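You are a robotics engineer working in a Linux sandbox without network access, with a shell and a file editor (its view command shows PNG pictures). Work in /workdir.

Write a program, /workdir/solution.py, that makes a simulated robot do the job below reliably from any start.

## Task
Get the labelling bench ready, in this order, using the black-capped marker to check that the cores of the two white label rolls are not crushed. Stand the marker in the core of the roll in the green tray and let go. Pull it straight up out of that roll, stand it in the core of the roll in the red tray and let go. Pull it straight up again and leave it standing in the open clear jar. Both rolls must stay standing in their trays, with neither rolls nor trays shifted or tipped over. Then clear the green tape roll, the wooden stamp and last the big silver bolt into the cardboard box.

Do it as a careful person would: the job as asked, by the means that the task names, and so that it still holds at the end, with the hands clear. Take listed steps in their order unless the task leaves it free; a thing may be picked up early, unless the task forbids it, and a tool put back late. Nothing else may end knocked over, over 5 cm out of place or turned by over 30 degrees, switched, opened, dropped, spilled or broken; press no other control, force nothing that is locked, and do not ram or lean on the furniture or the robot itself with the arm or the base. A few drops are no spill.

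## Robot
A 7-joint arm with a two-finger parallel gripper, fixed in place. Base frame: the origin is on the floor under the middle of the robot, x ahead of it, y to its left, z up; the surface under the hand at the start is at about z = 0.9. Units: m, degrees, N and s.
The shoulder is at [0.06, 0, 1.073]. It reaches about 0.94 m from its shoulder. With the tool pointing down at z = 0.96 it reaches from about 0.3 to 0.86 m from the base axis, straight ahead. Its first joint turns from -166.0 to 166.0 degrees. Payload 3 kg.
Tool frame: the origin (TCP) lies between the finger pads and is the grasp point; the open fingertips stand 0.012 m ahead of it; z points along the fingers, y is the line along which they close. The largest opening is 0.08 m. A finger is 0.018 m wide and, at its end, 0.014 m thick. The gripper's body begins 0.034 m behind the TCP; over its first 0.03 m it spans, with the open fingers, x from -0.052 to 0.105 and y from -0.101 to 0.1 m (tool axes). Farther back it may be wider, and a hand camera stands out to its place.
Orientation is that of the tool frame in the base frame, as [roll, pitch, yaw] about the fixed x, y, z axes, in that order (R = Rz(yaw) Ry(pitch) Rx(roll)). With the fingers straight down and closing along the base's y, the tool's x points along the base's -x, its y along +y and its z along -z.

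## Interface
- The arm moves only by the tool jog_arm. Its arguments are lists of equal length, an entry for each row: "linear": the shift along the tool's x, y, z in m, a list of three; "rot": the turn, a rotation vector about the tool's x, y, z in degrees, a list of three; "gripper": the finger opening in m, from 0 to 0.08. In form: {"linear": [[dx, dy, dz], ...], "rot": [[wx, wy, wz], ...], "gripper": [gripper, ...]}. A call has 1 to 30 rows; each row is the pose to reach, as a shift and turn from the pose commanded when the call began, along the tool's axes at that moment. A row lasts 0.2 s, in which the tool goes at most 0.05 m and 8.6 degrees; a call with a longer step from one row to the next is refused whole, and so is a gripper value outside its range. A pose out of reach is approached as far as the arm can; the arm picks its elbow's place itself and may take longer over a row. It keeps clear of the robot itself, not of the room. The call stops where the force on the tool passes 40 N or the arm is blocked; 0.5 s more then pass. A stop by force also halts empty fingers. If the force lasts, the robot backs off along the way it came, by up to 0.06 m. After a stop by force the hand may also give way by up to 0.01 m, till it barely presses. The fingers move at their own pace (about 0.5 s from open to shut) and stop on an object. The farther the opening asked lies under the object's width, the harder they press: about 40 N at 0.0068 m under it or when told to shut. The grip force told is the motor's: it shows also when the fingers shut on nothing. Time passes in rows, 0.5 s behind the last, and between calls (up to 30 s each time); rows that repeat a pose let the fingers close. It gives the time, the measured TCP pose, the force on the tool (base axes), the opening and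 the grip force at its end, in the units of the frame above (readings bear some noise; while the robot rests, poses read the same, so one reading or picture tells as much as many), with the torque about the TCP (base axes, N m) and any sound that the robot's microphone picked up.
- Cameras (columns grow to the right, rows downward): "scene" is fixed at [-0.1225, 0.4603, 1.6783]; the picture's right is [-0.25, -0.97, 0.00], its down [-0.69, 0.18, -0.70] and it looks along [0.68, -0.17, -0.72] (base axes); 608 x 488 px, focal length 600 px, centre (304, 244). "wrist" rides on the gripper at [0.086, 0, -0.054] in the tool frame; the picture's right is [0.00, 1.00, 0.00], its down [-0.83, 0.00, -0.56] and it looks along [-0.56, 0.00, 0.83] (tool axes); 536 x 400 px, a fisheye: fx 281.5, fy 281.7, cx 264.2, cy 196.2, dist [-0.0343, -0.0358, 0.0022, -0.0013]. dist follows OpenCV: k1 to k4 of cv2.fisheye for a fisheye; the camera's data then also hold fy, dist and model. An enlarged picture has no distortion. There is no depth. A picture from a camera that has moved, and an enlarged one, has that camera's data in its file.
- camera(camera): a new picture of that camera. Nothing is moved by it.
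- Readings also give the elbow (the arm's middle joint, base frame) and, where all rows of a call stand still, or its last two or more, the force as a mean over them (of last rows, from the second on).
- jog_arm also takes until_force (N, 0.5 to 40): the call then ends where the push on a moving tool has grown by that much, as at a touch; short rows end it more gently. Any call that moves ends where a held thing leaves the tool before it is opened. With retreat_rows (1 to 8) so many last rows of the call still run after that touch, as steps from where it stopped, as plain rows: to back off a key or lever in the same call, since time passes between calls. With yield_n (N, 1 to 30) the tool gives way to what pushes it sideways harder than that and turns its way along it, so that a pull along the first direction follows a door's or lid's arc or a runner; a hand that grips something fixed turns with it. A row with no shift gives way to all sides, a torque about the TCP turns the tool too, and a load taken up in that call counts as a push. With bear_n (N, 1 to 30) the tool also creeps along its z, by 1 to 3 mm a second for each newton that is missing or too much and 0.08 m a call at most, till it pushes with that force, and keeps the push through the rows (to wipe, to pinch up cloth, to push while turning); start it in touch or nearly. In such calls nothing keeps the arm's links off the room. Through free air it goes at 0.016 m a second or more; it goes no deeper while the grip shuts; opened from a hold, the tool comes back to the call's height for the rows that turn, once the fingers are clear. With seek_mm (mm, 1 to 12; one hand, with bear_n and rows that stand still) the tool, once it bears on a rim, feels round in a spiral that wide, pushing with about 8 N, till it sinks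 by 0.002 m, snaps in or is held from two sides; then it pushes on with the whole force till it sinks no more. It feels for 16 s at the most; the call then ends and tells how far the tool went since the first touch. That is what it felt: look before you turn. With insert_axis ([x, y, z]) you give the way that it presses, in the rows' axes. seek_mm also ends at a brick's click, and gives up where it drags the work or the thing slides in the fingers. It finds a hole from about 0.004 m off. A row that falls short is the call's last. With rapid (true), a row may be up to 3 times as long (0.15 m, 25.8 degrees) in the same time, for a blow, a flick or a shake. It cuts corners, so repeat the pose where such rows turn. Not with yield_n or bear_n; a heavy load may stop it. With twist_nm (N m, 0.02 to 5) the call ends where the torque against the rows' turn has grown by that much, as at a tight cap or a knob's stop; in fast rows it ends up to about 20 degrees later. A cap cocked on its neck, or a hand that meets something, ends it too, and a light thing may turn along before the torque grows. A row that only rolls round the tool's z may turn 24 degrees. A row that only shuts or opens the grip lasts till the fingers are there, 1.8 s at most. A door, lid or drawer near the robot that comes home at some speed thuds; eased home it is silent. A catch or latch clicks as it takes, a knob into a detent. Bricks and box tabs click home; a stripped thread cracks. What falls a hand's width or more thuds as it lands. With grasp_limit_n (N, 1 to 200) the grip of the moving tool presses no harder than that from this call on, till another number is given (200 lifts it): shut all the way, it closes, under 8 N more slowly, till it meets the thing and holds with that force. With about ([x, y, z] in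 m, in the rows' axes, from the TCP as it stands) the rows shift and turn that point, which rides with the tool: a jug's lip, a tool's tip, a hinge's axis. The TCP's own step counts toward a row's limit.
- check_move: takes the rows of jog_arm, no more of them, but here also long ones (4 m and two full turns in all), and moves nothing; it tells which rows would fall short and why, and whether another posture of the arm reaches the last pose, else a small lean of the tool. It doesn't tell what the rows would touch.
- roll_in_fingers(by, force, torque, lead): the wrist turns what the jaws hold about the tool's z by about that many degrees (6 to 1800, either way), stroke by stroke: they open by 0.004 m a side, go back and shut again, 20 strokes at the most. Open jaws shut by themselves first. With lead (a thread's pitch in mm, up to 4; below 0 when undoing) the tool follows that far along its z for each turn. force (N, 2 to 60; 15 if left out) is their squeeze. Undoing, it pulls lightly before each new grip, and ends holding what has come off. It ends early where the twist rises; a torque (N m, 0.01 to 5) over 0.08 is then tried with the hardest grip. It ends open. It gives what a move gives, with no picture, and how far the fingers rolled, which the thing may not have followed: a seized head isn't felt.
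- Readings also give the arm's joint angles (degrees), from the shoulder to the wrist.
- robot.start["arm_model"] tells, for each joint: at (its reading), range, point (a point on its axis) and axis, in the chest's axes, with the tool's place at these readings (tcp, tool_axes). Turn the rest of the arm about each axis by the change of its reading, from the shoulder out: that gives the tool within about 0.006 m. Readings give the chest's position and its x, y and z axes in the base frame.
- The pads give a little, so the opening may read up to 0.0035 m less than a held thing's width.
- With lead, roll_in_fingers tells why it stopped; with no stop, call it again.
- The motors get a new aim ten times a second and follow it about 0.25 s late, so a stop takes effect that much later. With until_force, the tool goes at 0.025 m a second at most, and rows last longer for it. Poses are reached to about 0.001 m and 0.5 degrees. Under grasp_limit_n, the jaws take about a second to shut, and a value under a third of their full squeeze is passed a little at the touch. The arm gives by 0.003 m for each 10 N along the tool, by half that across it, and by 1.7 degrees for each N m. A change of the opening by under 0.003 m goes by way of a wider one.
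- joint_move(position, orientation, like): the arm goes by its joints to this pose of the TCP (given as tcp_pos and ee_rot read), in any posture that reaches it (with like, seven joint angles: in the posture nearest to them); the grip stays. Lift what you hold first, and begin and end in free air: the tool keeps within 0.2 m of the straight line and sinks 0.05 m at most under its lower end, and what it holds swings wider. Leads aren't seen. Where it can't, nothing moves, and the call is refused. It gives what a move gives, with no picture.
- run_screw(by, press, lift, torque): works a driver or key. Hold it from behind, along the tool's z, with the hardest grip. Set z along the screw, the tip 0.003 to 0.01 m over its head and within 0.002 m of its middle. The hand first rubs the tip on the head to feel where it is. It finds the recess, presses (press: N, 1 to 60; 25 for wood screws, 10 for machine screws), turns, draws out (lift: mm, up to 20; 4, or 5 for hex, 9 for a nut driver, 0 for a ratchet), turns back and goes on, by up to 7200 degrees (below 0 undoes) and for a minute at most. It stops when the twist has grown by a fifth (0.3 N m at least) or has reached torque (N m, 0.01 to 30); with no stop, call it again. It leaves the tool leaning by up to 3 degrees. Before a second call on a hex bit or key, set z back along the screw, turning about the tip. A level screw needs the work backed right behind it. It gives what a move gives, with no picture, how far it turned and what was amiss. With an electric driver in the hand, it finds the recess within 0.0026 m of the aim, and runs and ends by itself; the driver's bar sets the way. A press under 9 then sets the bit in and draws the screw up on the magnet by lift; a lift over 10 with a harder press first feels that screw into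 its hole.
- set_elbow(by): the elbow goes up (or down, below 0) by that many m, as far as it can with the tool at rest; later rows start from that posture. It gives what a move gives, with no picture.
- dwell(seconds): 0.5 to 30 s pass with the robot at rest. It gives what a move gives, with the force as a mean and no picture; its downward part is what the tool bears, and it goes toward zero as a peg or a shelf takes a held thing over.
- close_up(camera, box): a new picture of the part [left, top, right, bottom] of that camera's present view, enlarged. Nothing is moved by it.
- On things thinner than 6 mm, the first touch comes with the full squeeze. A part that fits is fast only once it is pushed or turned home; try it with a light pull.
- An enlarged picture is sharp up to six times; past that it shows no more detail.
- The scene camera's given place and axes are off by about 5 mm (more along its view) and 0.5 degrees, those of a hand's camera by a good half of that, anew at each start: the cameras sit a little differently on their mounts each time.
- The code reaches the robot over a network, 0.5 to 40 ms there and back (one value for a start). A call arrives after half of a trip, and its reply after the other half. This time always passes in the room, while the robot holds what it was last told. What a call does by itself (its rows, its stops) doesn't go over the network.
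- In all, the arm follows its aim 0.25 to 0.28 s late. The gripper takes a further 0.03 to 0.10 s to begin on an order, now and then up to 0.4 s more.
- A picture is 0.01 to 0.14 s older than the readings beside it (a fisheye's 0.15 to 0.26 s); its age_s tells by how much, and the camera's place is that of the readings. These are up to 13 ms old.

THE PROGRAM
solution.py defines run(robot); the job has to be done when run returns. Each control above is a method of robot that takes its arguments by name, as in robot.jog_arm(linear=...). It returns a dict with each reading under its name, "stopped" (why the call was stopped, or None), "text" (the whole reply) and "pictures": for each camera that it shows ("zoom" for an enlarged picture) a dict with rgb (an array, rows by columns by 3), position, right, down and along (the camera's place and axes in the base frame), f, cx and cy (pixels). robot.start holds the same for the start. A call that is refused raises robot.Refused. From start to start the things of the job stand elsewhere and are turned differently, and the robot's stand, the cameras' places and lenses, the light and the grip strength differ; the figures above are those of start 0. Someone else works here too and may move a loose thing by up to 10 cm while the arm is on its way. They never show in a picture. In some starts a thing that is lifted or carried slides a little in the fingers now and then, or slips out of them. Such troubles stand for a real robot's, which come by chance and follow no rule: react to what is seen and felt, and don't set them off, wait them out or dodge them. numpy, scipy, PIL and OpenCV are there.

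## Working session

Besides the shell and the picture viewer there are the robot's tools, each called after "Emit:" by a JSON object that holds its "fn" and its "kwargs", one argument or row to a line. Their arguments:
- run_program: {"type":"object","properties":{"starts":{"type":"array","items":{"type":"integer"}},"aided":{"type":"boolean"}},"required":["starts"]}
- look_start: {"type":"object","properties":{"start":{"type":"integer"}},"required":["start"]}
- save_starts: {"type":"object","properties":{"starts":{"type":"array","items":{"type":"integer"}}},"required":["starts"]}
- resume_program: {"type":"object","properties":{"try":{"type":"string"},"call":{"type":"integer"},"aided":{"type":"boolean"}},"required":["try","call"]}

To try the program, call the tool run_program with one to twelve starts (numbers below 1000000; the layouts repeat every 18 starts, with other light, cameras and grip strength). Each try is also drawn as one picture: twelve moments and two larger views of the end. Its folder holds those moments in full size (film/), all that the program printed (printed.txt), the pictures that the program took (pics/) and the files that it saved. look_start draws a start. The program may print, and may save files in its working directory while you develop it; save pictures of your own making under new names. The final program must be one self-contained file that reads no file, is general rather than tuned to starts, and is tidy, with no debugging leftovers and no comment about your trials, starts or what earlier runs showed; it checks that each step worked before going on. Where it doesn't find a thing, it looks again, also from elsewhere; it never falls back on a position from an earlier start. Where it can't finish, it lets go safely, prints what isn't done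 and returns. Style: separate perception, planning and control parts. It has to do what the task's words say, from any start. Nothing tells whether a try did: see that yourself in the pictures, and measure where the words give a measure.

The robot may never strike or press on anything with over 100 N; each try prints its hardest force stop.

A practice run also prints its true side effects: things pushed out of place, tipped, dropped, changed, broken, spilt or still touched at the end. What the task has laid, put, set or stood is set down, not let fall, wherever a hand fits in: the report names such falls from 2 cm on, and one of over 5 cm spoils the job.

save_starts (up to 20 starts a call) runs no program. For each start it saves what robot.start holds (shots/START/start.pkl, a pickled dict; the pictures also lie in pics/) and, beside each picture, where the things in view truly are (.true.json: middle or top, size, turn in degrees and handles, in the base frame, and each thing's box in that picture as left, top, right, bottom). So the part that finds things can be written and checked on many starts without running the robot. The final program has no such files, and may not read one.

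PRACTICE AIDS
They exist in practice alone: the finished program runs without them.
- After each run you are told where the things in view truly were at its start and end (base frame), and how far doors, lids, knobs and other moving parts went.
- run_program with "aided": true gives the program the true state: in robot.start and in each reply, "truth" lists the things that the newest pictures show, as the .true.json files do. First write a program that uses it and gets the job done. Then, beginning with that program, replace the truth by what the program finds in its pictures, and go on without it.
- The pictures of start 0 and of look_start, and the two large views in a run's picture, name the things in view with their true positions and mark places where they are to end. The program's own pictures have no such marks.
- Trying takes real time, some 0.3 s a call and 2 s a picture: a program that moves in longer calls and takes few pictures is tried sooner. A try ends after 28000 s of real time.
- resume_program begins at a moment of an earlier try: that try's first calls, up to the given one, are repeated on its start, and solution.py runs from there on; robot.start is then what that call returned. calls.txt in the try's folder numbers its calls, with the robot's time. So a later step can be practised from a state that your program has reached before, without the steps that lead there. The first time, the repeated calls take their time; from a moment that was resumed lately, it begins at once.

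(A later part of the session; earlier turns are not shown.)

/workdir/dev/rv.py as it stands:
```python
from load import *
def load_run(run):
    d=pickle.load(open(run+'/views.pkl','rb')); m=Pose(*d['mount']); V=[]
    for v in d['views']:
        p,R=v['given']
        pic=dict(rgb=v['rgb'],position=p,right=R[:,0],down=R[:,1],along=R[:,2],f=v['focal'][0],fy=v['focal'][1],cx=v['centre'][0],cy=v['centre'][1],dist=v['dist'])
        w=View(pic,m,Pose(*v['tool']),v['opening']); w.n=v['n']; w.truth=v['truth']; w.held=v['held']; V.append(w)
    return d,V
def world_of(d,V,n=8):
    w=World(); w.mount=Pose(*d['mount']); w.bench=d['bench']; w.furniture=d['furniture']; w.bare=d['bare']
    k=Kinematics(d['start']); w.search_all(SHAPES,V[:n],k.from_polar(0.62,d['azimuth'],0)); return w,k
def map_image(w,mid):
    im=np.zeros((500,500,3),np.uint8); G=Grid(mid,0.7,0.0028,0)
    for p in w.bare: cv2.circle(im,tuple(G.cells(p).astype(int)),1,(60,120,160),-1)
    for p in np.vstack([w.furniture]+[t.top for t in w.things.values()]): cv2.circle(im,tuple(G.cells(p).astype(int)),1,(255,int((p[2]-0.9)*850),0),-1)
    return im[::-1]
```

```bash
cd /workdir && cat src/e_job.py
```

```text
# ==================================================================================================
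# The job: what is known of the bench
# ==================================================================================================

class World:
    """The things on the bench as they were last seen."""

    def __init__(self):
        self.mount, self.bench = Pose(), NOMINAL_BENCH
        self.things = {}
        self.boxed = []
        self.furniture = self.bare = np.zeros((0, 3))

    def __getitem__(self, name):
        if name not in self.things:
            raise Setback(f"the {name} was not found")
        return self.things[name]

    def others(self, name):
        """The things that can hide the named one."""
        own_pair = {name, name.replace("roll", "tray"), name.replace("tray", "roll")}
        if name == "box":
            own_pair.update(self.boxed)
        return [thing for other, thing in self.things.items() if other not in own_pair]

    def obstacles(self, without=()):
        tops = [thing.top for name, thing in self.things.items() if name not in without]
        return Obstacles(self.bench, np.vstack(tops + [self.furniture]))

    def search(self, name, views, near, reach, fallen=False, surer_by=0.0):
        """Looks for a thing in some views, and notes it if it is found."""
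        before = self.things.get(name)
        shapes = [before.shape] if before else [SHAPES[name]] + fallen * FALLEN.get(name, [])
        found = [find_on_bench(views, shape, self.bench, near, reach, self.others(name),
                               before and before.pose) for shape in shapes]
        thing = max((thing for thing in found
                     if thing and thing.match >= thing.shape.least_match + surer_by),
                    key=lambda thing: thing.match, default=None)
        if thing:
            self.things[name] = thing
        if thing and before and name == "box":
            for inside in self.boxed:
                self.move(inside, displacement(before, thing))
        return thing

    def move(self, name, motion):
        self.things[name] = Thing(self[name].shape, motion @ self[name].pose)

    def search_all(self, names, views, middle, fallen=False):
        for name in names:
            tray = self.things.get(name.replace("roll", "tray")) if "roll" in name else None
            if tray:
                self.search(name, views, tray.middle, 0.03)
            elif "roll" not in name:
                self.search(name, views, middle, 0.55, fallen)

    def is_missing(self, name, view, strictness=1.0):
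        """Whether a view shows a thing's place, and the thing not there."""
        thing = self[name]
        fit = OutlineFit([view], [view.unhidden(self.others(name))], thing.shape, thing.pose)
        match = fit.match(thing.pose)
        return match is not None and match < strictness * thing.shape.least_match

    def track(self, view, but=()):
        """Follows up the things that a view does not show where they were."""
        for name, thing in list(self.things.items()):
            near = np.linalg.norm(thing.middle - view.camera.p) < 0.45
            if near and name not in (*but, *self.boxed) and self.is_missing(name, view):
                self.search(name, [view], thing.middle, 0.13, surer_by=0.15)


# ==================================================================================================
# The job: getting about, looking and handling
# ==================================================================================================

SURVEY_HEIGHT = 1.26
# Radius, degrees from the middle of the work, the camera's side from outward, lean.
SURVEY = [(0.46, 30, 180, 0), (0.48, 0, 180, 0), (0.52, -27, 180, 0), (0.66, -14, 270, 12),
          (0.64, 20, 110, 12)]
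WIDER_SURVEY = [(0.45, 55, 180, 0), (0.42, 15, 180, 25), (0.42, -15, 180, 25), (0.5, -55, 180, 0)]
EMPTY_WIDTH = 0.004


class Worker:
    """The arm together with what it knows of the bench and of the thing in its fingers."""

    def __init__(self, robot):
        self.arm, self.kinematics, self.world = Arm(robot), Kinematics(robot.start), World()
        self.azimuth = self.work_azimuth(View(robot.start["pictures"]["scene"]))
        self.middle = self.kinematics.from_polar(0.62, self.azimuth, 0)
        self.held_name = self.held = None       # the thing in the fingers, posed in the tool frame
        self.taken_as = np.eye(3)               # the tool's orientation as it took that thing
        self.lost = set()                       # things that are no longer where they were noted
        self.marker_in = None
        self.failed_grasps = []

    # ---- getting about

    def travel(self, goal):
        """Goes to a pose over all obstacles; False if no way was found."""
        paths = routes(self.kinematics, self.world.obstacles(), self.arm.pose, self.arm.joints,
                       goal, self.arm.width, self.held)
        path = next((path for path in paths if self.arm.can_follow(path + [goal])), None)
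        if path is None:
            return False
        if path[0].p[2] > self.arm.pose.p[2] + 0.002:
            self.arm.move(path[0])
        self.arm.follow(path[1:])
        if path[-1].p[2] > goal.p[2] + 0.002:
            self.arm.move(goal)
        if abs(self.arm.joints[2]) > np.radians(35):
            self.arm.raise_elbow()
        return True

    def ease_posture(self):
        """Brings the elbow back up, high over the bench, if it has wandered to one side."""
        if abs(self.arm.joints[2]) < np.radians(28):
            return
        azimuth = self.kinematics.polar(self.arm.pose.p)[1]
        aloft = Pose(self.kinematics.from_polar(0.5, azimuth, SURVEY_HEIGHT), self.arm.pose.R)
        joints = self.kinematics.posture(aloft)
        if joints is not None:
            if not self.travel(aloft):
                self.arm.rise(max(0, SURVEY_HEIGHT - 0.08 - self.arm.pose.p[2]))
            self.arm.change_posture(aloft, joints)

    def travel_to_any(self, poses, what):
        for pose in itertools.islice(poses, 12):
            if self.travel(pose):
                return pose
        raise Setback(f"there is no free way to {what}")

    # ---- looking

    def look(self):
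        """A view from here; the things in it that have been moved are followed up."""
        view = self.arm.look(self.world.mount)
        if self.held:
            view.clear = view.unhidden([Thing(self.held.shape, view.tool @ self.held.pose)])
        self.world.track(view, but=[*self.lost, self.marker_in and "marker"])
        return view

    def look_at(self, point, distance=0.2, side=0.0, **options):
        """A view of a point from the robot's side of it, or from so far round it."""
        yaw = self.kinematics.polar(point)[1] + np.pi + side
        self.travel_to_any(viewpoints(self.kinematics, self.world.obstacles(), point, distance, yaw,
                                      self.arm.width, self.held, **options), "a viewpoint")
        return self.look()

    def work_azimuth(self, scene):
        """The direction from the robot in which the scene camera shows the trays and the box."""
        def find(name, near, reach):
            return find_on_bench([scene], SHAPES[name], NOMINAL_BENCH, near, reach)

        ahead = self.kinematics.from_polar(0.3, self.kinematics.polar(self.arm.pose.p)[1], 0)
        green, red = (find(name, ahead, 0.85) for name in ("green tray", "red tray"))
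        box = green and find("box", green.middle, 0.5)
        ends = [red, box] if red and box else [green or red]
        return np.mean([self.kinematics.polar(end.middle if end else ahead)[1] for end in ends])

    def views_from_above(self, stations):
        if self.arm.pose.p[2] < SURVEY_HEIGHT and not self.world.things:
            self.arm.move(self.arm.pose.at_height(SURVEY_HEIGHT))
        views = []
        for radius, offset, side, lean in stations:
            azimuth = self.azimuth + np.radians(offset)
            if self.travel(Pose(self.kinematics.from_polar(radius, azimuth, SURVEY_HEIGHT),
                                tool_down(azimuth + np.radians(side), np.radians(lean)))):
                views.append(self.arm.look(self.world.mount))
        return views

    def recalibrate(self, views):
        self.world.mount, self.world.bench = calibrate(views, self.middle)
        for view in views:
            view.camera = view.given @ self.world.mount

    def map_furniture(self, views):
        world = self.world
        world.furniture, world.bare = survey_bench(views, world.bench, self.middle, world.things.values())

    def survey(self):
        """Finds all the things and the furniture, and how the camera sits on the hand."""
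        world = self.world
        views = self.views_from_above(SURVEY)
        self.recalibrate(views)
        world.search_all(SHAPES, views, self.middle)
        missing = [name for name in SHAPES if name not in world.things]
        if missing:
            views += self.views_from_above(WIDER_SURVEY)
            world.search_all(missing, views, self.middle)
        self.map_furniture(views)
        views += [self.look_at(world["green roll"].middle, 0.24, np.radians(side), leans=leans)
                  for side, leans in ((-80, (24, 12)), (0, (-12, 0)), (110, (24, 12)))]
        self.recalibrate(views)
        for name, thing in list(world.things.items()):
            world.search(name, views, thing.middle, 0.02)
        self.map_furniture(views)

    def find_nearby(self, name):
        """Looks for a thing round where it was noted; tells whether it is there."""
        self.lost.add(name)
        last = self.world[name]
        views = [self.look_at(last.middle, 0.3, side) for side in (-0.9, 0.9)]
        del self.world.things[name]
        if self.world.search(name, views, last.middle, 0.25, fallen=True):
            self.lost.discard(name)
        return name in self.world.things

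    def find_again(self, name):
        """Looks for a thing round where it was, and then over the whole bench."""
        if name in self.world.things and self.find_nearby(name):
            return
        views = []
        for stations in (SURVEY, WIDER_SURVEY):
            views += self.views_from_above(stations)
            self.world.search_all([name], views, self.middle, fallen=True)
            if name in self.world.things:
                self.lost.discard(name)
                return
        raise Setback(f"the {name} was not found")

    def measure(self, name, view):
        """Measures a thing anew in a close view, or looks for it if it is not there."""
        if not any(self.world.search(name, [view], self.world[name].middle, reach)
                   for reach in (0.02, 0.13)):
            self.find_again(name)

    def remeasure(self, name, distance=0.2, **options):
        """Goes to look at a thing from close by, till it is found where it is expected."""
        for _ in range(3):
            if name in self.lost or name not in self.world.things:
                self.find_again(name)
            before = self.world[name]
            view = self.look_at(before.middle, distance, **options)
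            self.measure(name, view)
            if same_place(before, self.world[name], 0.025):
                return view
        raise Setback(f"the {name} does not stay in place")

    # ---- taking hold and letting go

    def grasps(self, name, choices, rise=HOVER):
        """The grasps that can be done, best first; those like a failed one come last."""
        for choice, failed in itertools.product(choices, self.failed_grasps):
            if (np.linalg.norm(choice.pose.p - failed.p) < 0.02
                    and angle_between(choice.pose.R, failed.R) < 0.4):
                choice.cost += 5
        return feasible(self.kinematics, self.world.obstacles([name]), choices, rise)

    def pick(self, name, plan):
        """Takes a thing off the bench by the first of plan()'s grasps; False if there is none."""
        self.arm.set_fingers(OPEN)
        self.remeasure(name)
        for _ in range(4):
            grasp = next((grasp for grasp in itertools.islice(plan(), 8)
                          if self.travel(grasp.pose.shifted(UP * HOVER))), None)
            if grasp is None:
                return False
            before = self.world[name]
            self.measure(name, self.look())
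            if not same_place(before, self.world[name]):
                continue
            pose = displacement(before, self.world[name]) @ grasp.pose
            if self.world.obstacles([name]).lift_needed(hand_boxes(pose, grasp.opening), 0.001) > 0.001:
                continue
            self.arm.set_fingers(grasp.opening)
            self.come_down(name, pose)
            self.close_on(name, grasp.width)
            self.lift_off()
            return True
        raise Setback(f"the {name} does not stay in place")

    def lift_off(self):
        self.arm.rise(0.03)
        aside = sidestep(self.kinematics, self.world.obstacles(), self.arm.pose, self.arm.width,
                         self.held)
        if aside:
            self.arm.move(aside, 0.02)
        self.check_hold()

    def come_down(self, name, pose):
        """Lowers the open fingers round a thing; for the thin bolt, right down to the bench."""
        self.arm.move(pose.shifted(UP * 0.035), 0.02)
        self.arm.settle(pose.shifted(UP * 0.035))
        if not self.marker_in or name != "marker":
            if self.world.is_missing(name, self.arm.look(self.world.mount), 0.5):
                raise Setback(f"the {name} is no longer under the fingers")
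        self.failed_grasps.append(pose)         # until the thing is held
        onto_bench = name == "bolt"
        touched = self.arm.feel(pose.shifted(UP * 0.003 * onto_bench))
        if onto_bench and not touched:
            touched = self.arm.feel(pose.shifted(-UP * 0.004), 0.0007, 2)
        if touched and self.arm.pose.p[2] > pose.p[2] + 0.004:
            raise Setback("the fingers met something on their way down")
        if touched:
            self.arm.rise(0.001)

    def close_on(self, name, width):
        self.arm.grip()
        if abs(self.arm.width - width) > 0.007:
            raise Setback(f"the fingers closed to {self.arm.width:.3f} m, not on the {name}")
        thing = self.world.things.pop(name)
        self.held_name, self.held = name, Thing(thing.shape, self.arm.pose.inverse() @ thing.pose)
        self.taken_as, self.failed_grasps = self.arm.pose.R, []

    def check_hold(self):
        if self.arm.width < EMPTY_WIDTH:
            raise Setback(f"the {self.held_name} has slipped out of the fingers")

    def let_go(self, opening):
        self.world.things[self.held_name] = Thing(self.held.shape, self.arm.pose @ self.held.pose)
        self.held_name = self.held = None
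        self.arm.set_fingers(min(opening, OPEN))

    def set_down(self, suits=lambda thing: True):
        """Sets the held thing down on open bench, in a place that suits."""
        world, opening = self.world, self.arm.width + 0.02
< truncated lines 318-328 >
...lf.arm.rise(HOVER)
                return
        raise Setback(f"there is no free place for the {self.held_name}")

    def back_off(self):
        """Takes stock after a setback and brings the hand up into free air."""
        if self.held and self.arm.width < EMPTY_WIDTH:
            name = self.held_name
            self.let_go(0.01)
            self.lost.add(name)
            self.world.move(name, Pose(UP * (self.world.bench - self.world[name].top[:, 2].min())))
        elif not self.held and self.arm.opening == 0:
            self.arm.set_fingers(min(OPEN, self.arm.width + 0.014))
        below = self.world.bench + 0.2 - self.arm.pose.p[2]
        if below > 0:
            self.arm.feel(self.arm.pose.shifted(UP * min(below, 0.1)), 0.005, 10)


# ==================================================================================================
# The job: its steps
# ==================================================================================================

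# The floor's and the rim's height, and the most that the marker can lean inside.
HOLDERS = {"green roll": (TRAY_FLOOR, ROLL_TOP, 0.2), "red roll": (TRAY_FLOOR, ROLL_TOP, 0.2),
           "jar": (JAR_FLOOR, JAR_TOP, 0.56)}
GRASPS = {"tape": tape_grasps, "stamp": stamp_grasps, "bolt": bolt_grasps}
LEAST_CHANGE = 120      # square millimetres of the box's inside that a new thing changes at least
TRIES = 7


class Job(Worker):
    def __init__(self, robot):
        super().__init__(robot)
        self.box_before = None          # the box's inside before the thing in hand went in
        self.blocked_spots = []         # where the hand has met something in the box

    def steps(self):
        return ([("find the things on the bench", self.survey)]
                + [(f"stand the marker in the {name}", functools.partial(self.stand_marker, name))
                   for name in HOLDERS]
                + [(f"put the {name} in the box", functools.partial(self.put_in_box, name))
                   for name in GRASPS])

    def attempt(self, step):
        """Does a step, trying again after each setback; False if it could not be done."""
        for _ in range(TRIES):
            with contextlib.suppress(Setback):
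                self.ease_posture()
            try:
                step()
                return True
            except Setback as setback:
                print("setback:", setback)
                with contextlib.suppress(Setback):
                    self.back_off()
        return False

    def finish(self):
        """Leaves the hand empty and clear of everything."""
        if self.held:
            self.set_down()
        self.back_off()
        self.arm.set_fingers(OPEN)

    # ---- the marker

    def foot(self, holder):
        return np.append(self.world[holder].pose.p[:2], self.world.bench + HOLDERS[holder][0])

    def stands(self, holder, held, now):
        floor, rim, _ = HOLDERS[holder]
        return feasible(self.kinematics, self.world.obstacles(["marker"]),
                        marker_stands(held, self.foot(holder), now), rim - floor + 0.04)

    def see_marker_in(self, holder):
        """Whether the marker stands in a holder; notes where it is if so."""
        _, rim, most_lean = HOLDERS[holder]
        for side in (0, 1.2):
            view = self.look_at(self.foot(holder) + UP * 0.09, 0.2, side, leans=(0, -12))
            marker = find_standing_marker(view, self.foot(holder), rim, most_lean)
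            if marker:
                self.world.things["marker"], self.marker_in = marker, holder
                self.lost.discard("marker")
                return True
        self.lost.add("marker")
        self.marker_in = None
        return False

    def locate_marker(self):
        """Finds the marker again, in one of its holders or else on the bench."""
        last, self.marker_in = self.world.things.get("marker"), None
        nearby = [holder for holder in HOLDERS
                  if last is None or np.linalg.norm((last.middle - self.foot(holder))[:2]) < 0.08]
        if not any(self.see_marker_in(holder) for holder in nearby):
            self.find_again("marker")

    def take_lying_marker(self):
        """Takes the marker by its cap, after laying it elsewhere if it is hemmed in."""
        def grasps(kind):
            return self.grasps("marker", kind(self.world["marker"], self.world.bench))

        def easy_to_take(marker):
            return abs(marker.pose.R[2, 2]) < 0.3 and any(grasp.cost < 2.5 for grasp in self.grasps(
                "marker", [choice for choice in marker_grasps_to_stand(marker, self.world.bench)
                           if choice.cost < 1]))

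        for _ in range(3):
            if self.held:
                self.set_down(easy_to_take)
            if self.pick("marker", lambda: grasps(marker_grasps_to_stand)):
                return
            if not self.pick("marker", lambda: grasps(marker_grasps_to_shift)):
                break
        raise Setback("there is no free way to take hold of the marker")

    def pull_marker_out(self, next_holder):
        holder, marker = self.marker_in, self.world["marker"]
        _, rim, most_lean = HOLDERS[holder]
        upright = Pose(marker.pose.p)

        def leads_on(pose):
            held = Thing(marker.shape, pose.inverse() @ upright)
            return any(self.stands(next_holder, held, pose))

        self.arm.set_fingers(OPEN)
        choices = marker_grasps_from_above(marker, self.world[holder])
        for choice in choices:
            choice.cost += angle_between(choice.pose.R, self.arm.pose.R) / 2
        hover = self.travel_to_any((choice.pose.shifted(UP * 0.055)
                                    for choice in self.grasps("marker", choices, 0.11)
                                    if leads_on(choice.pose)), "the marker's cap")
        marker = find_standing_marker(self.look(), self.foot(holder), rim, most_lean)
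        if marker is None:
            self.lost.add("marker")
            self.failed_grasps.append(hover.shifted(-UP * 0.055))
            raise Setback(f"the marker is no longer in the {holder}")
        self.world.things["marker"] = marker
        grasp = min(marker_grasps_from_above(marker, self.world[holder]),
                    key=lambda choice: angle_between(choice.pose.R, hover.R))
        self.come_down("marker", grasp.pose)
        self.close_on("marker", grasp.width)
        self.lift_marker_out()

    def lift_marker_out(self):
        """Pulls the marker straight up, far enough for its tail to clear the rim after a slide."""
        holder = self.marker_in
        top = self.world.bench + HOLDERS[holder][1] + MARKER_LENGTH + 0.012
        if self.arm.feel(self.arm.pose.at_height(top), 0.005, 6):
            raise Setback(f"the marker did not come out of the {holder}")
        self.check_hold()
        self.marker_in = None

    def measure_held_marker(self):
        """Measures how the marker sits in the fingers; tells how far its tail has moved."""
        view = self.look()
        self.check_hold()
        axis = self.held.pose.R[:, 2]
        between_pads = Pose(self.held.pose.p * [1, 0, 1],
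                            turn(swing(axis, unit(axis * [1, 0, 1]))) @ self.held.pose.R)
        pose = find_held_marker(view, between_pads)
        if pose is None:
            raise Setback("the marker cannot be made out in the fingers")
        before, self.held = self.held, Thing(self.held.shape, pose)
        return np.linalg.norm(pose.p - before.pose.p)

    def lower_marker_into(self, holder, measured):
        """Stands the held marker in a holder, if that is still where it was measured."""
        floor, rim, _ = HOLDERS[holder]

        def tail_at(height):
            foot = self.foot(holder) + UP * (height - floor)
            return marker_stands(self.held, foot, self.arm.pose)[0].pose

        stands = self.stands(holder, self.held, self.arm.pose)
        self.travel_to_any((stand.pose.shifted(UP * (rim - floor + 0.03)) for stand in stands),
                           f"the {holder}")
        for _ in range(4):
            self.arm.settle(tail_at(rim + 0.015))
            if self.measure_held_marker() < 0.0012:
                break
        if not same_place(measured, self.world[holder]):
            raise Setback(f"the {holder} has been moved")
        self.world.things[holder] = measured
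        self.arm.settle(tail_at(rim + 0.008))
        if self.arm.feel(tail_at(rim - 0.01), 0.0015, 2) or self.arm.feel(tail_at(floor + 0.025)):
            raise Setback(f"the marker met something on its way into the {holder}")
        self.arm.feel(tail_at(floor - 0.008), 0.002, 2)
        self.check_hold()

    def stand_marker(self, holder):
        if "marker" in self.lost:
            self.locate_marker()
        if self.marker_in == holder:
            return
        if self.held and self.marker_in:
            self.lift_marker_out()
        self.remeasure(holder, 0.24)
        measured = self.world[holder]
        if self.marker_in:
            self.pull_marker_out(holder)
        elif not self.held or not any(self.stands(holder, self.held, self.arm.pose)):
            self.take_lying_marker()
        self.measure_held_marker()
        self.lower_marker_into(holder, measured)
        self.let_go(0.05)
        self.marker_in = holder
        self.arm.rise(0.055)
        self.arm.set_fingers(OPEN)
        if not self.see_marker_in(holder):
            raise Setback(f"the marker is not seen standing in the {holder}")

    # ---- the box

    def placements(self, name, held, taken_as, width):
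        world = self.world
        choices = box_placements(self.kinematics, world.obstacles([name]), world["box"],
                                 [world[other] for other in world.boxed], held,
                                 np.arcsin(taken_as[2, 0]), width + 0.008,
                                 tilt_cost=9 if name == "stamp" else 2, keep_room=name == "tape")
        return (choice for choice in choices
                if all(np.linalg.norm(choice.pose.p[:2] - spot) > 0.006 for spot in self.blocked_spots))

    def grasps_for_box(self, name):
        """Grasps on a thing, ranked also by how well they let the hand leave it in the box."""
        thing, ranked, places, good_enough = self.world[name], [], {}, np.inf
        for grasp in self.grasps(name, GRASPS[name](thing, self.world.bench), HOVER):
            held = Thing(thing.shape, grasp.pose.inverse() @ thing.pose)
            corners = held.pose.apply(thing.shape.corners)
            kind = tuple(np.round(np.append(corners.min(0), corners.max(0)) / 0.005))
            if grasp.cost > good_enough or (ranked and len(places) >= 70):
                break
            if kind not in places:
                places[kind] = next(self.placements(name, held, grasp.pose.R, grasp.width), None)
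            if places[kind]:
                cost = grasp.cost + places[kind].cost
                ranked.append((cost, grasp))
                good_enough = min(good_enough, cost - fall_cost(min(places[kind].fall, 0.04)) + 0.5)
        return [grasp for _, grasp in sorted(ranked, key=lambda entry: entry[0])]

    def look_into_box(self):
        """A view from straight above, where the flaps hide none of the box's inside."""
        self.arm.set_fingers(OPEN)
        return self.remeasure("box", 0.22, side=np.radians(130), leans=(24, 12, 0))

    def arrived_in_box(self, name, noted, may_be_hidden=False):
        """Whether the box shows something new; if so, notes the thing as being in it."""
        world, view = self.world, self.look_into_box()
        pattern = box_pattern(view, world["box"])
        if changed_area(self.box_before, pattern) < LEAST_CHANGE and not may_be_hidden:
            return False
        if name == "tape":      # it stands out against the cardboard, and so can be measured
            noted = find_on_bench([view], SHAPES[name], world.bench + BOX_FLOOR,
                                  world["box"].middle, 0.04) or noted
        world.things[name] = noted
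        world.boxed.append(name)
        self.lost.discard(name)
        self.box_before, self.blocked_spots = pattern, []
        return True

    def carry_over_box(self, name):
        """Carries the held thing to above its place in the box, and tells that place."""
        for _ in range(3):
            choices = self.placements(name, self.held, self.taken_as, self.arm.width)
            choice = next((choice for choice in itertools.islice(choices, 12)
                           if self.travel(choice.pose.shifted(UP * (BOX_HOVER - choice.fall)))), None)
            if choice is None:
                raise Setback(f"there is no free way into the box for the {name}")
            self.check_hold()
            before = self.world["box"]
            self.measure("box", self.look())
            if same_place(before, self.world["box"], 0.008):
                return replace(choice, pose=displacement(before, self.world["box"]) @ choice.pose)
        raise Setback("the box does not stay in place")

    def lower_into_box(self, name, place):
        self.arm.settle(place.pose.shifted(UP * (BOX_HOVER - 0.005 - place.fall)))
        if not self.arm.feel(place.pose.shifted(UP * 0.008)):
            self.arm.feel(place.pose.shifted(-UP * 0.004 * (place.fall < 0.002)), 0.001, 2)
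        self.check_hold()
        short_by = self.arm.pose.p[2] - place.pose.p[2]
        if (place.fall + short_by > MOST_FALL + 0.004
                or (short_by > 0.007 and len(self.blocked_spots) < 2)):
            self.blocked_spots.append(place.pose.p[:2])
            raise Setback(f"the {name} met something on its way into the box")
        self.let_go(place.opening)
        self.world.move(name, Pose(-UP * place.fall))
        self.lost.add(name)
        self.arm.rise(0.075)

    def put_in_box(self, name):
        world = self.world
        if self.box_before is None:
            self.box_before = box_pattern(self.look_into_box(), world["box"])
        if name in self.lost and name in world.things:
            noted = world[name]
            from_box = np.abs(world["box"].pose.local(noted.middle)[:2])
            if (not self.find_nearby(name) and np.linalg.norm(from_box) < 0.2
                    and self.arrived_in_box(name, noted, np.all(from_box < BOX_INSIDE - 0.005))):
                return
        if not self.held and not self.pick(name, lambda: self.grasps_for_box(name)):
            raise Setback(f"there is no free way to take hold of the {name}")
        self.lower_into_box(name, self.carry_over_box(name))
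        if not self.arrived_in_box(name, world[name]):
            raise Setback(f"the {name} is not seen in the box")


def run(robot):
    job = Job(robot)
    steps = job.steps()
    while steps and job.attempt(steps[0][1]):
        print("done:", steps.pop(0)[0])
    job.attempt(job.finish)
    for words, _ in steps:
        print("NOT done:", words)
```

```bash
cd /workdir && cat runs/021_start0/log.txt | cut -c1-220 | sed -n 1,120p; ls runs/021_start0; cat dev/show.py
```

```text
[32 87s] survey [ 0.2 -0.5 -4.4] [ 0.11  0.12 -0.02] 0.9008 green tray:0.2,1.7,0.8 m0.82 | red tray:-3.5,4.2,0.8 m0.82 | green roll:-0.6,-0.1,17.8 m0.65 | red roll:-0.7,-0.2,17.8 m0.77 | jar:0.2,0.3,1.3 m0.55 | box:1.7,0
[32 87s] done: find the things on the bench
[36 117s] measure green roll:-1.3,-0.7,17.8 m0.78
[41 122s] measure marker:0.3,-1.9,0.4 m0.85
[45 135s] elbow [72.0, -26.8, -37.9, 161.0, -20.1, 17.0, -174.4] [65.7, -25.2, -29.9, 161.5, -9.6, 16.1, -181.7]
[47 136s] measure marker:-0.4,-2.1,0.4 m0.78
[58 149s] holding marker p[0.3909 0.285  0.9202] yaw47 lean26 q[  98  -12  -62  164   -3   -3 -190] w0.0192
[61 151s] held moved 2.3 [84.4  0.4 52.9] [-0.901  0.008 -0.434] marker:0.6,-1.4,-0.0 m0.47 1
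[65 168s] DROPPED marker [0.4232 0.3136 1.024 ]
[66 169s] SETBACK a move fell short (the held thing left the tool)
[66 169s] let go marker p[0.4232 0.3135 1.0239] yaw-29 lean-20 q[  64   -8  -29  135   22   55 -129] w0.0 [0.4, -0.3, -0.3] low z 0.9398
[68 174s] FIND AGAIN marker
[77 190s] NEARBY True marker:-192.3,-72.3,0.4 m0.60 [ 0.09 -1.    0.  ] 0
[81 196s] measure green roll:-1.4,-0.6,17.8 m0.78
[86 204s] TRACKED 78mm marker:-266.6,-96.2,0.4 m0.59
[86 204s] measure marker:-266.5,-95.8,0.4 m0.59
[90 211s] TRACKED 63mm marker:-327.3,-114.0,0.4 m0.61
[90 211s] measure marker:-327.2,-113.8,0.4 m0.61
[94 216s] measure marker:-331.4,-125.7,0.4 m0.54
[94 216s] SETBACK the marker does not stay in place
[99 229s] measure green roll:-1.3,-0.7,17.8 m0.79
[105 241s] TRACKED 24mm marker:-332.0,-102.1,0.4 m0.60
[105 241s] measure marker:-330.7,-102.8,0.4 m0.60
[109 246s] measure marker:-335.1,-118.8,0.4 m0.53
[113 251s] measure marker:-330.0,-127.8,0.4 m0.53
[118 256s] TRACKED 26mm marker:-337.3,-103.2,0.4 m0.59
[118 256s] measure marker:-334.5,-103.5,0.4 m0.60
[122 261s] measure marker:-336.6,-120.1,0.4 m0.55
[126 266s] measure marker:-334.4,-126.9,0.4 m0.52
[126 266s] SETBACK there is no free way to take hold of the marker
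[131 281s] measure green roll:-1.4,-0.6,17.8 m0.78
[137 293s] TRACKED 25mm marker:-330.4,-102.2,0.4 m0.61
[137 293s] measure marker:-329.2,-102.8,0.4 m0.60
[141 298s] TRACKED 18mm marker:-333.2,-120.4,0.4 m0.57
[141 298s] measure marker:-334.3,-120.2,0.4 m0.57
[146 304s] measure marker:-333.7,-127.4,0.4 m0.53
[150 308s] TRACKED 25mm marker:-338.5,-102.5,0.4 m0.59
[150 308s] measure marker:-335.0,-103.9,0.4 m0.60
[154 313s] TRACKED 28mm marker:-356.9,-121.0,0.4 m0.61
[154 313s] measure marker:-356.9,-120.9,0.4 m0.61
[154 313s] SETBACK the marker does not stay in place
[159 326s] measure green roll:-1.4,-0.6,17.8 m0.78
[165 340s] measure marker:-358.3,-126.2,0.4 m0.60
[170 345s] TRACKED 29mm marker:-341.7,-102.5,0.4 m0.60
[170 345s] measure marker:-340.0,-103.3,0.4 m0.60
[174 350s] TRACKED 16mm marker:-337.7,-119.3,0.4 m0.55
[174 350s] measure marker:-334.1,-118.4,0.4 m0.54
[178 355s] measure marker:-330.8,-126.8,0.4 m0.53
[178 355s] SETBACK there is no free way to take hold of the marker
[183 370s] measure green roll:-1.4,-0.5,17.8 m0.77
[189 382s] TRACKED 25mm marker:-333.8,-102.4,0.4 m0.60
[189 382s] measure marker:-331.4,-103.3,0.4 m0.59
[193 387s] TRACKED 29mm marker:-354.6,-119.9,0.4 m0.61
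[193 387s] measure marker:-352.9,-119.7,0.4 m0.61
[197 392s] measure marker:-350.3,-126.9,0.4 m0.57
[202 397s] measure marker:-354.7,-104.8,0.4 m0.54
[202 397s] SETBACK there is no free way to take hold of the marker
[208 414s] measure green roll:-1.7,-0.6,17.8 m0.78
[214 427s] TRACKED 20mm marker:-344.2,-121.4,0.4 m0.61
[214 427s] measure marker:-346.4,-120.2,0.4 m0.60
[218 432s] measure marker:-345.9,-126.0,0.4 m0.56
[223 437s] TRACKED 23mm marker:-338.5,-104.3,0.4 m0.60
[223 437s] measure marker:-340.0,-103.0,0.4 m0.61
[227 442s] TRACKED 18mm marker:-341.8,-121.3,0.4 m0.55
[227 442s] measure marker:-338.3,-121.6,0.4 m0.55
[231 447s] measure marker:-336.9,-128.6,0.4 m0.54
[231 447s] SETBACK there is no free way to take hold of the marker
[232 451s] NOT done: stand the marker in the green roll
[232 451s] NOT done: stand the marker in the red roll
[232 451s] NOT done: stand the marker in the jar
[232 451s] NOT done: put the tape in the box
[232 451s] NOT done: put the stamp in the box
[232 451s] NOT done: put the bolt in the box
real 683s cpu 162s
calls.txt
film
film.png
log.txt
pics
printed.txt
solution.py
views.pkl
import sys
from rv import *
from PIL import Image
ims=[]
for a in sys.argv[1:]:
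    run,ns=a.split(':'); d,V=load_run(glob.glob(f'/workdir/runs/{run}')[0])
    for n in map(int,ns.split(',')):
        v=min(V,key=lambda v:abs(v.n-n)); im=v.rgb.copy(); cv2.putText(im,f'{run[-2:]}:{v.n}',(5,20),0,0.6,(255,255,0),2); ims.append(im)
while len(ims)%2 and len(ims)>1: ims.append(ims[0]*0)
Image.fromarray(np.vstack([np.hstack(ims[i:i+2]) for i in range(0,len(ims),2)])).save('/tmp/a.png')
```

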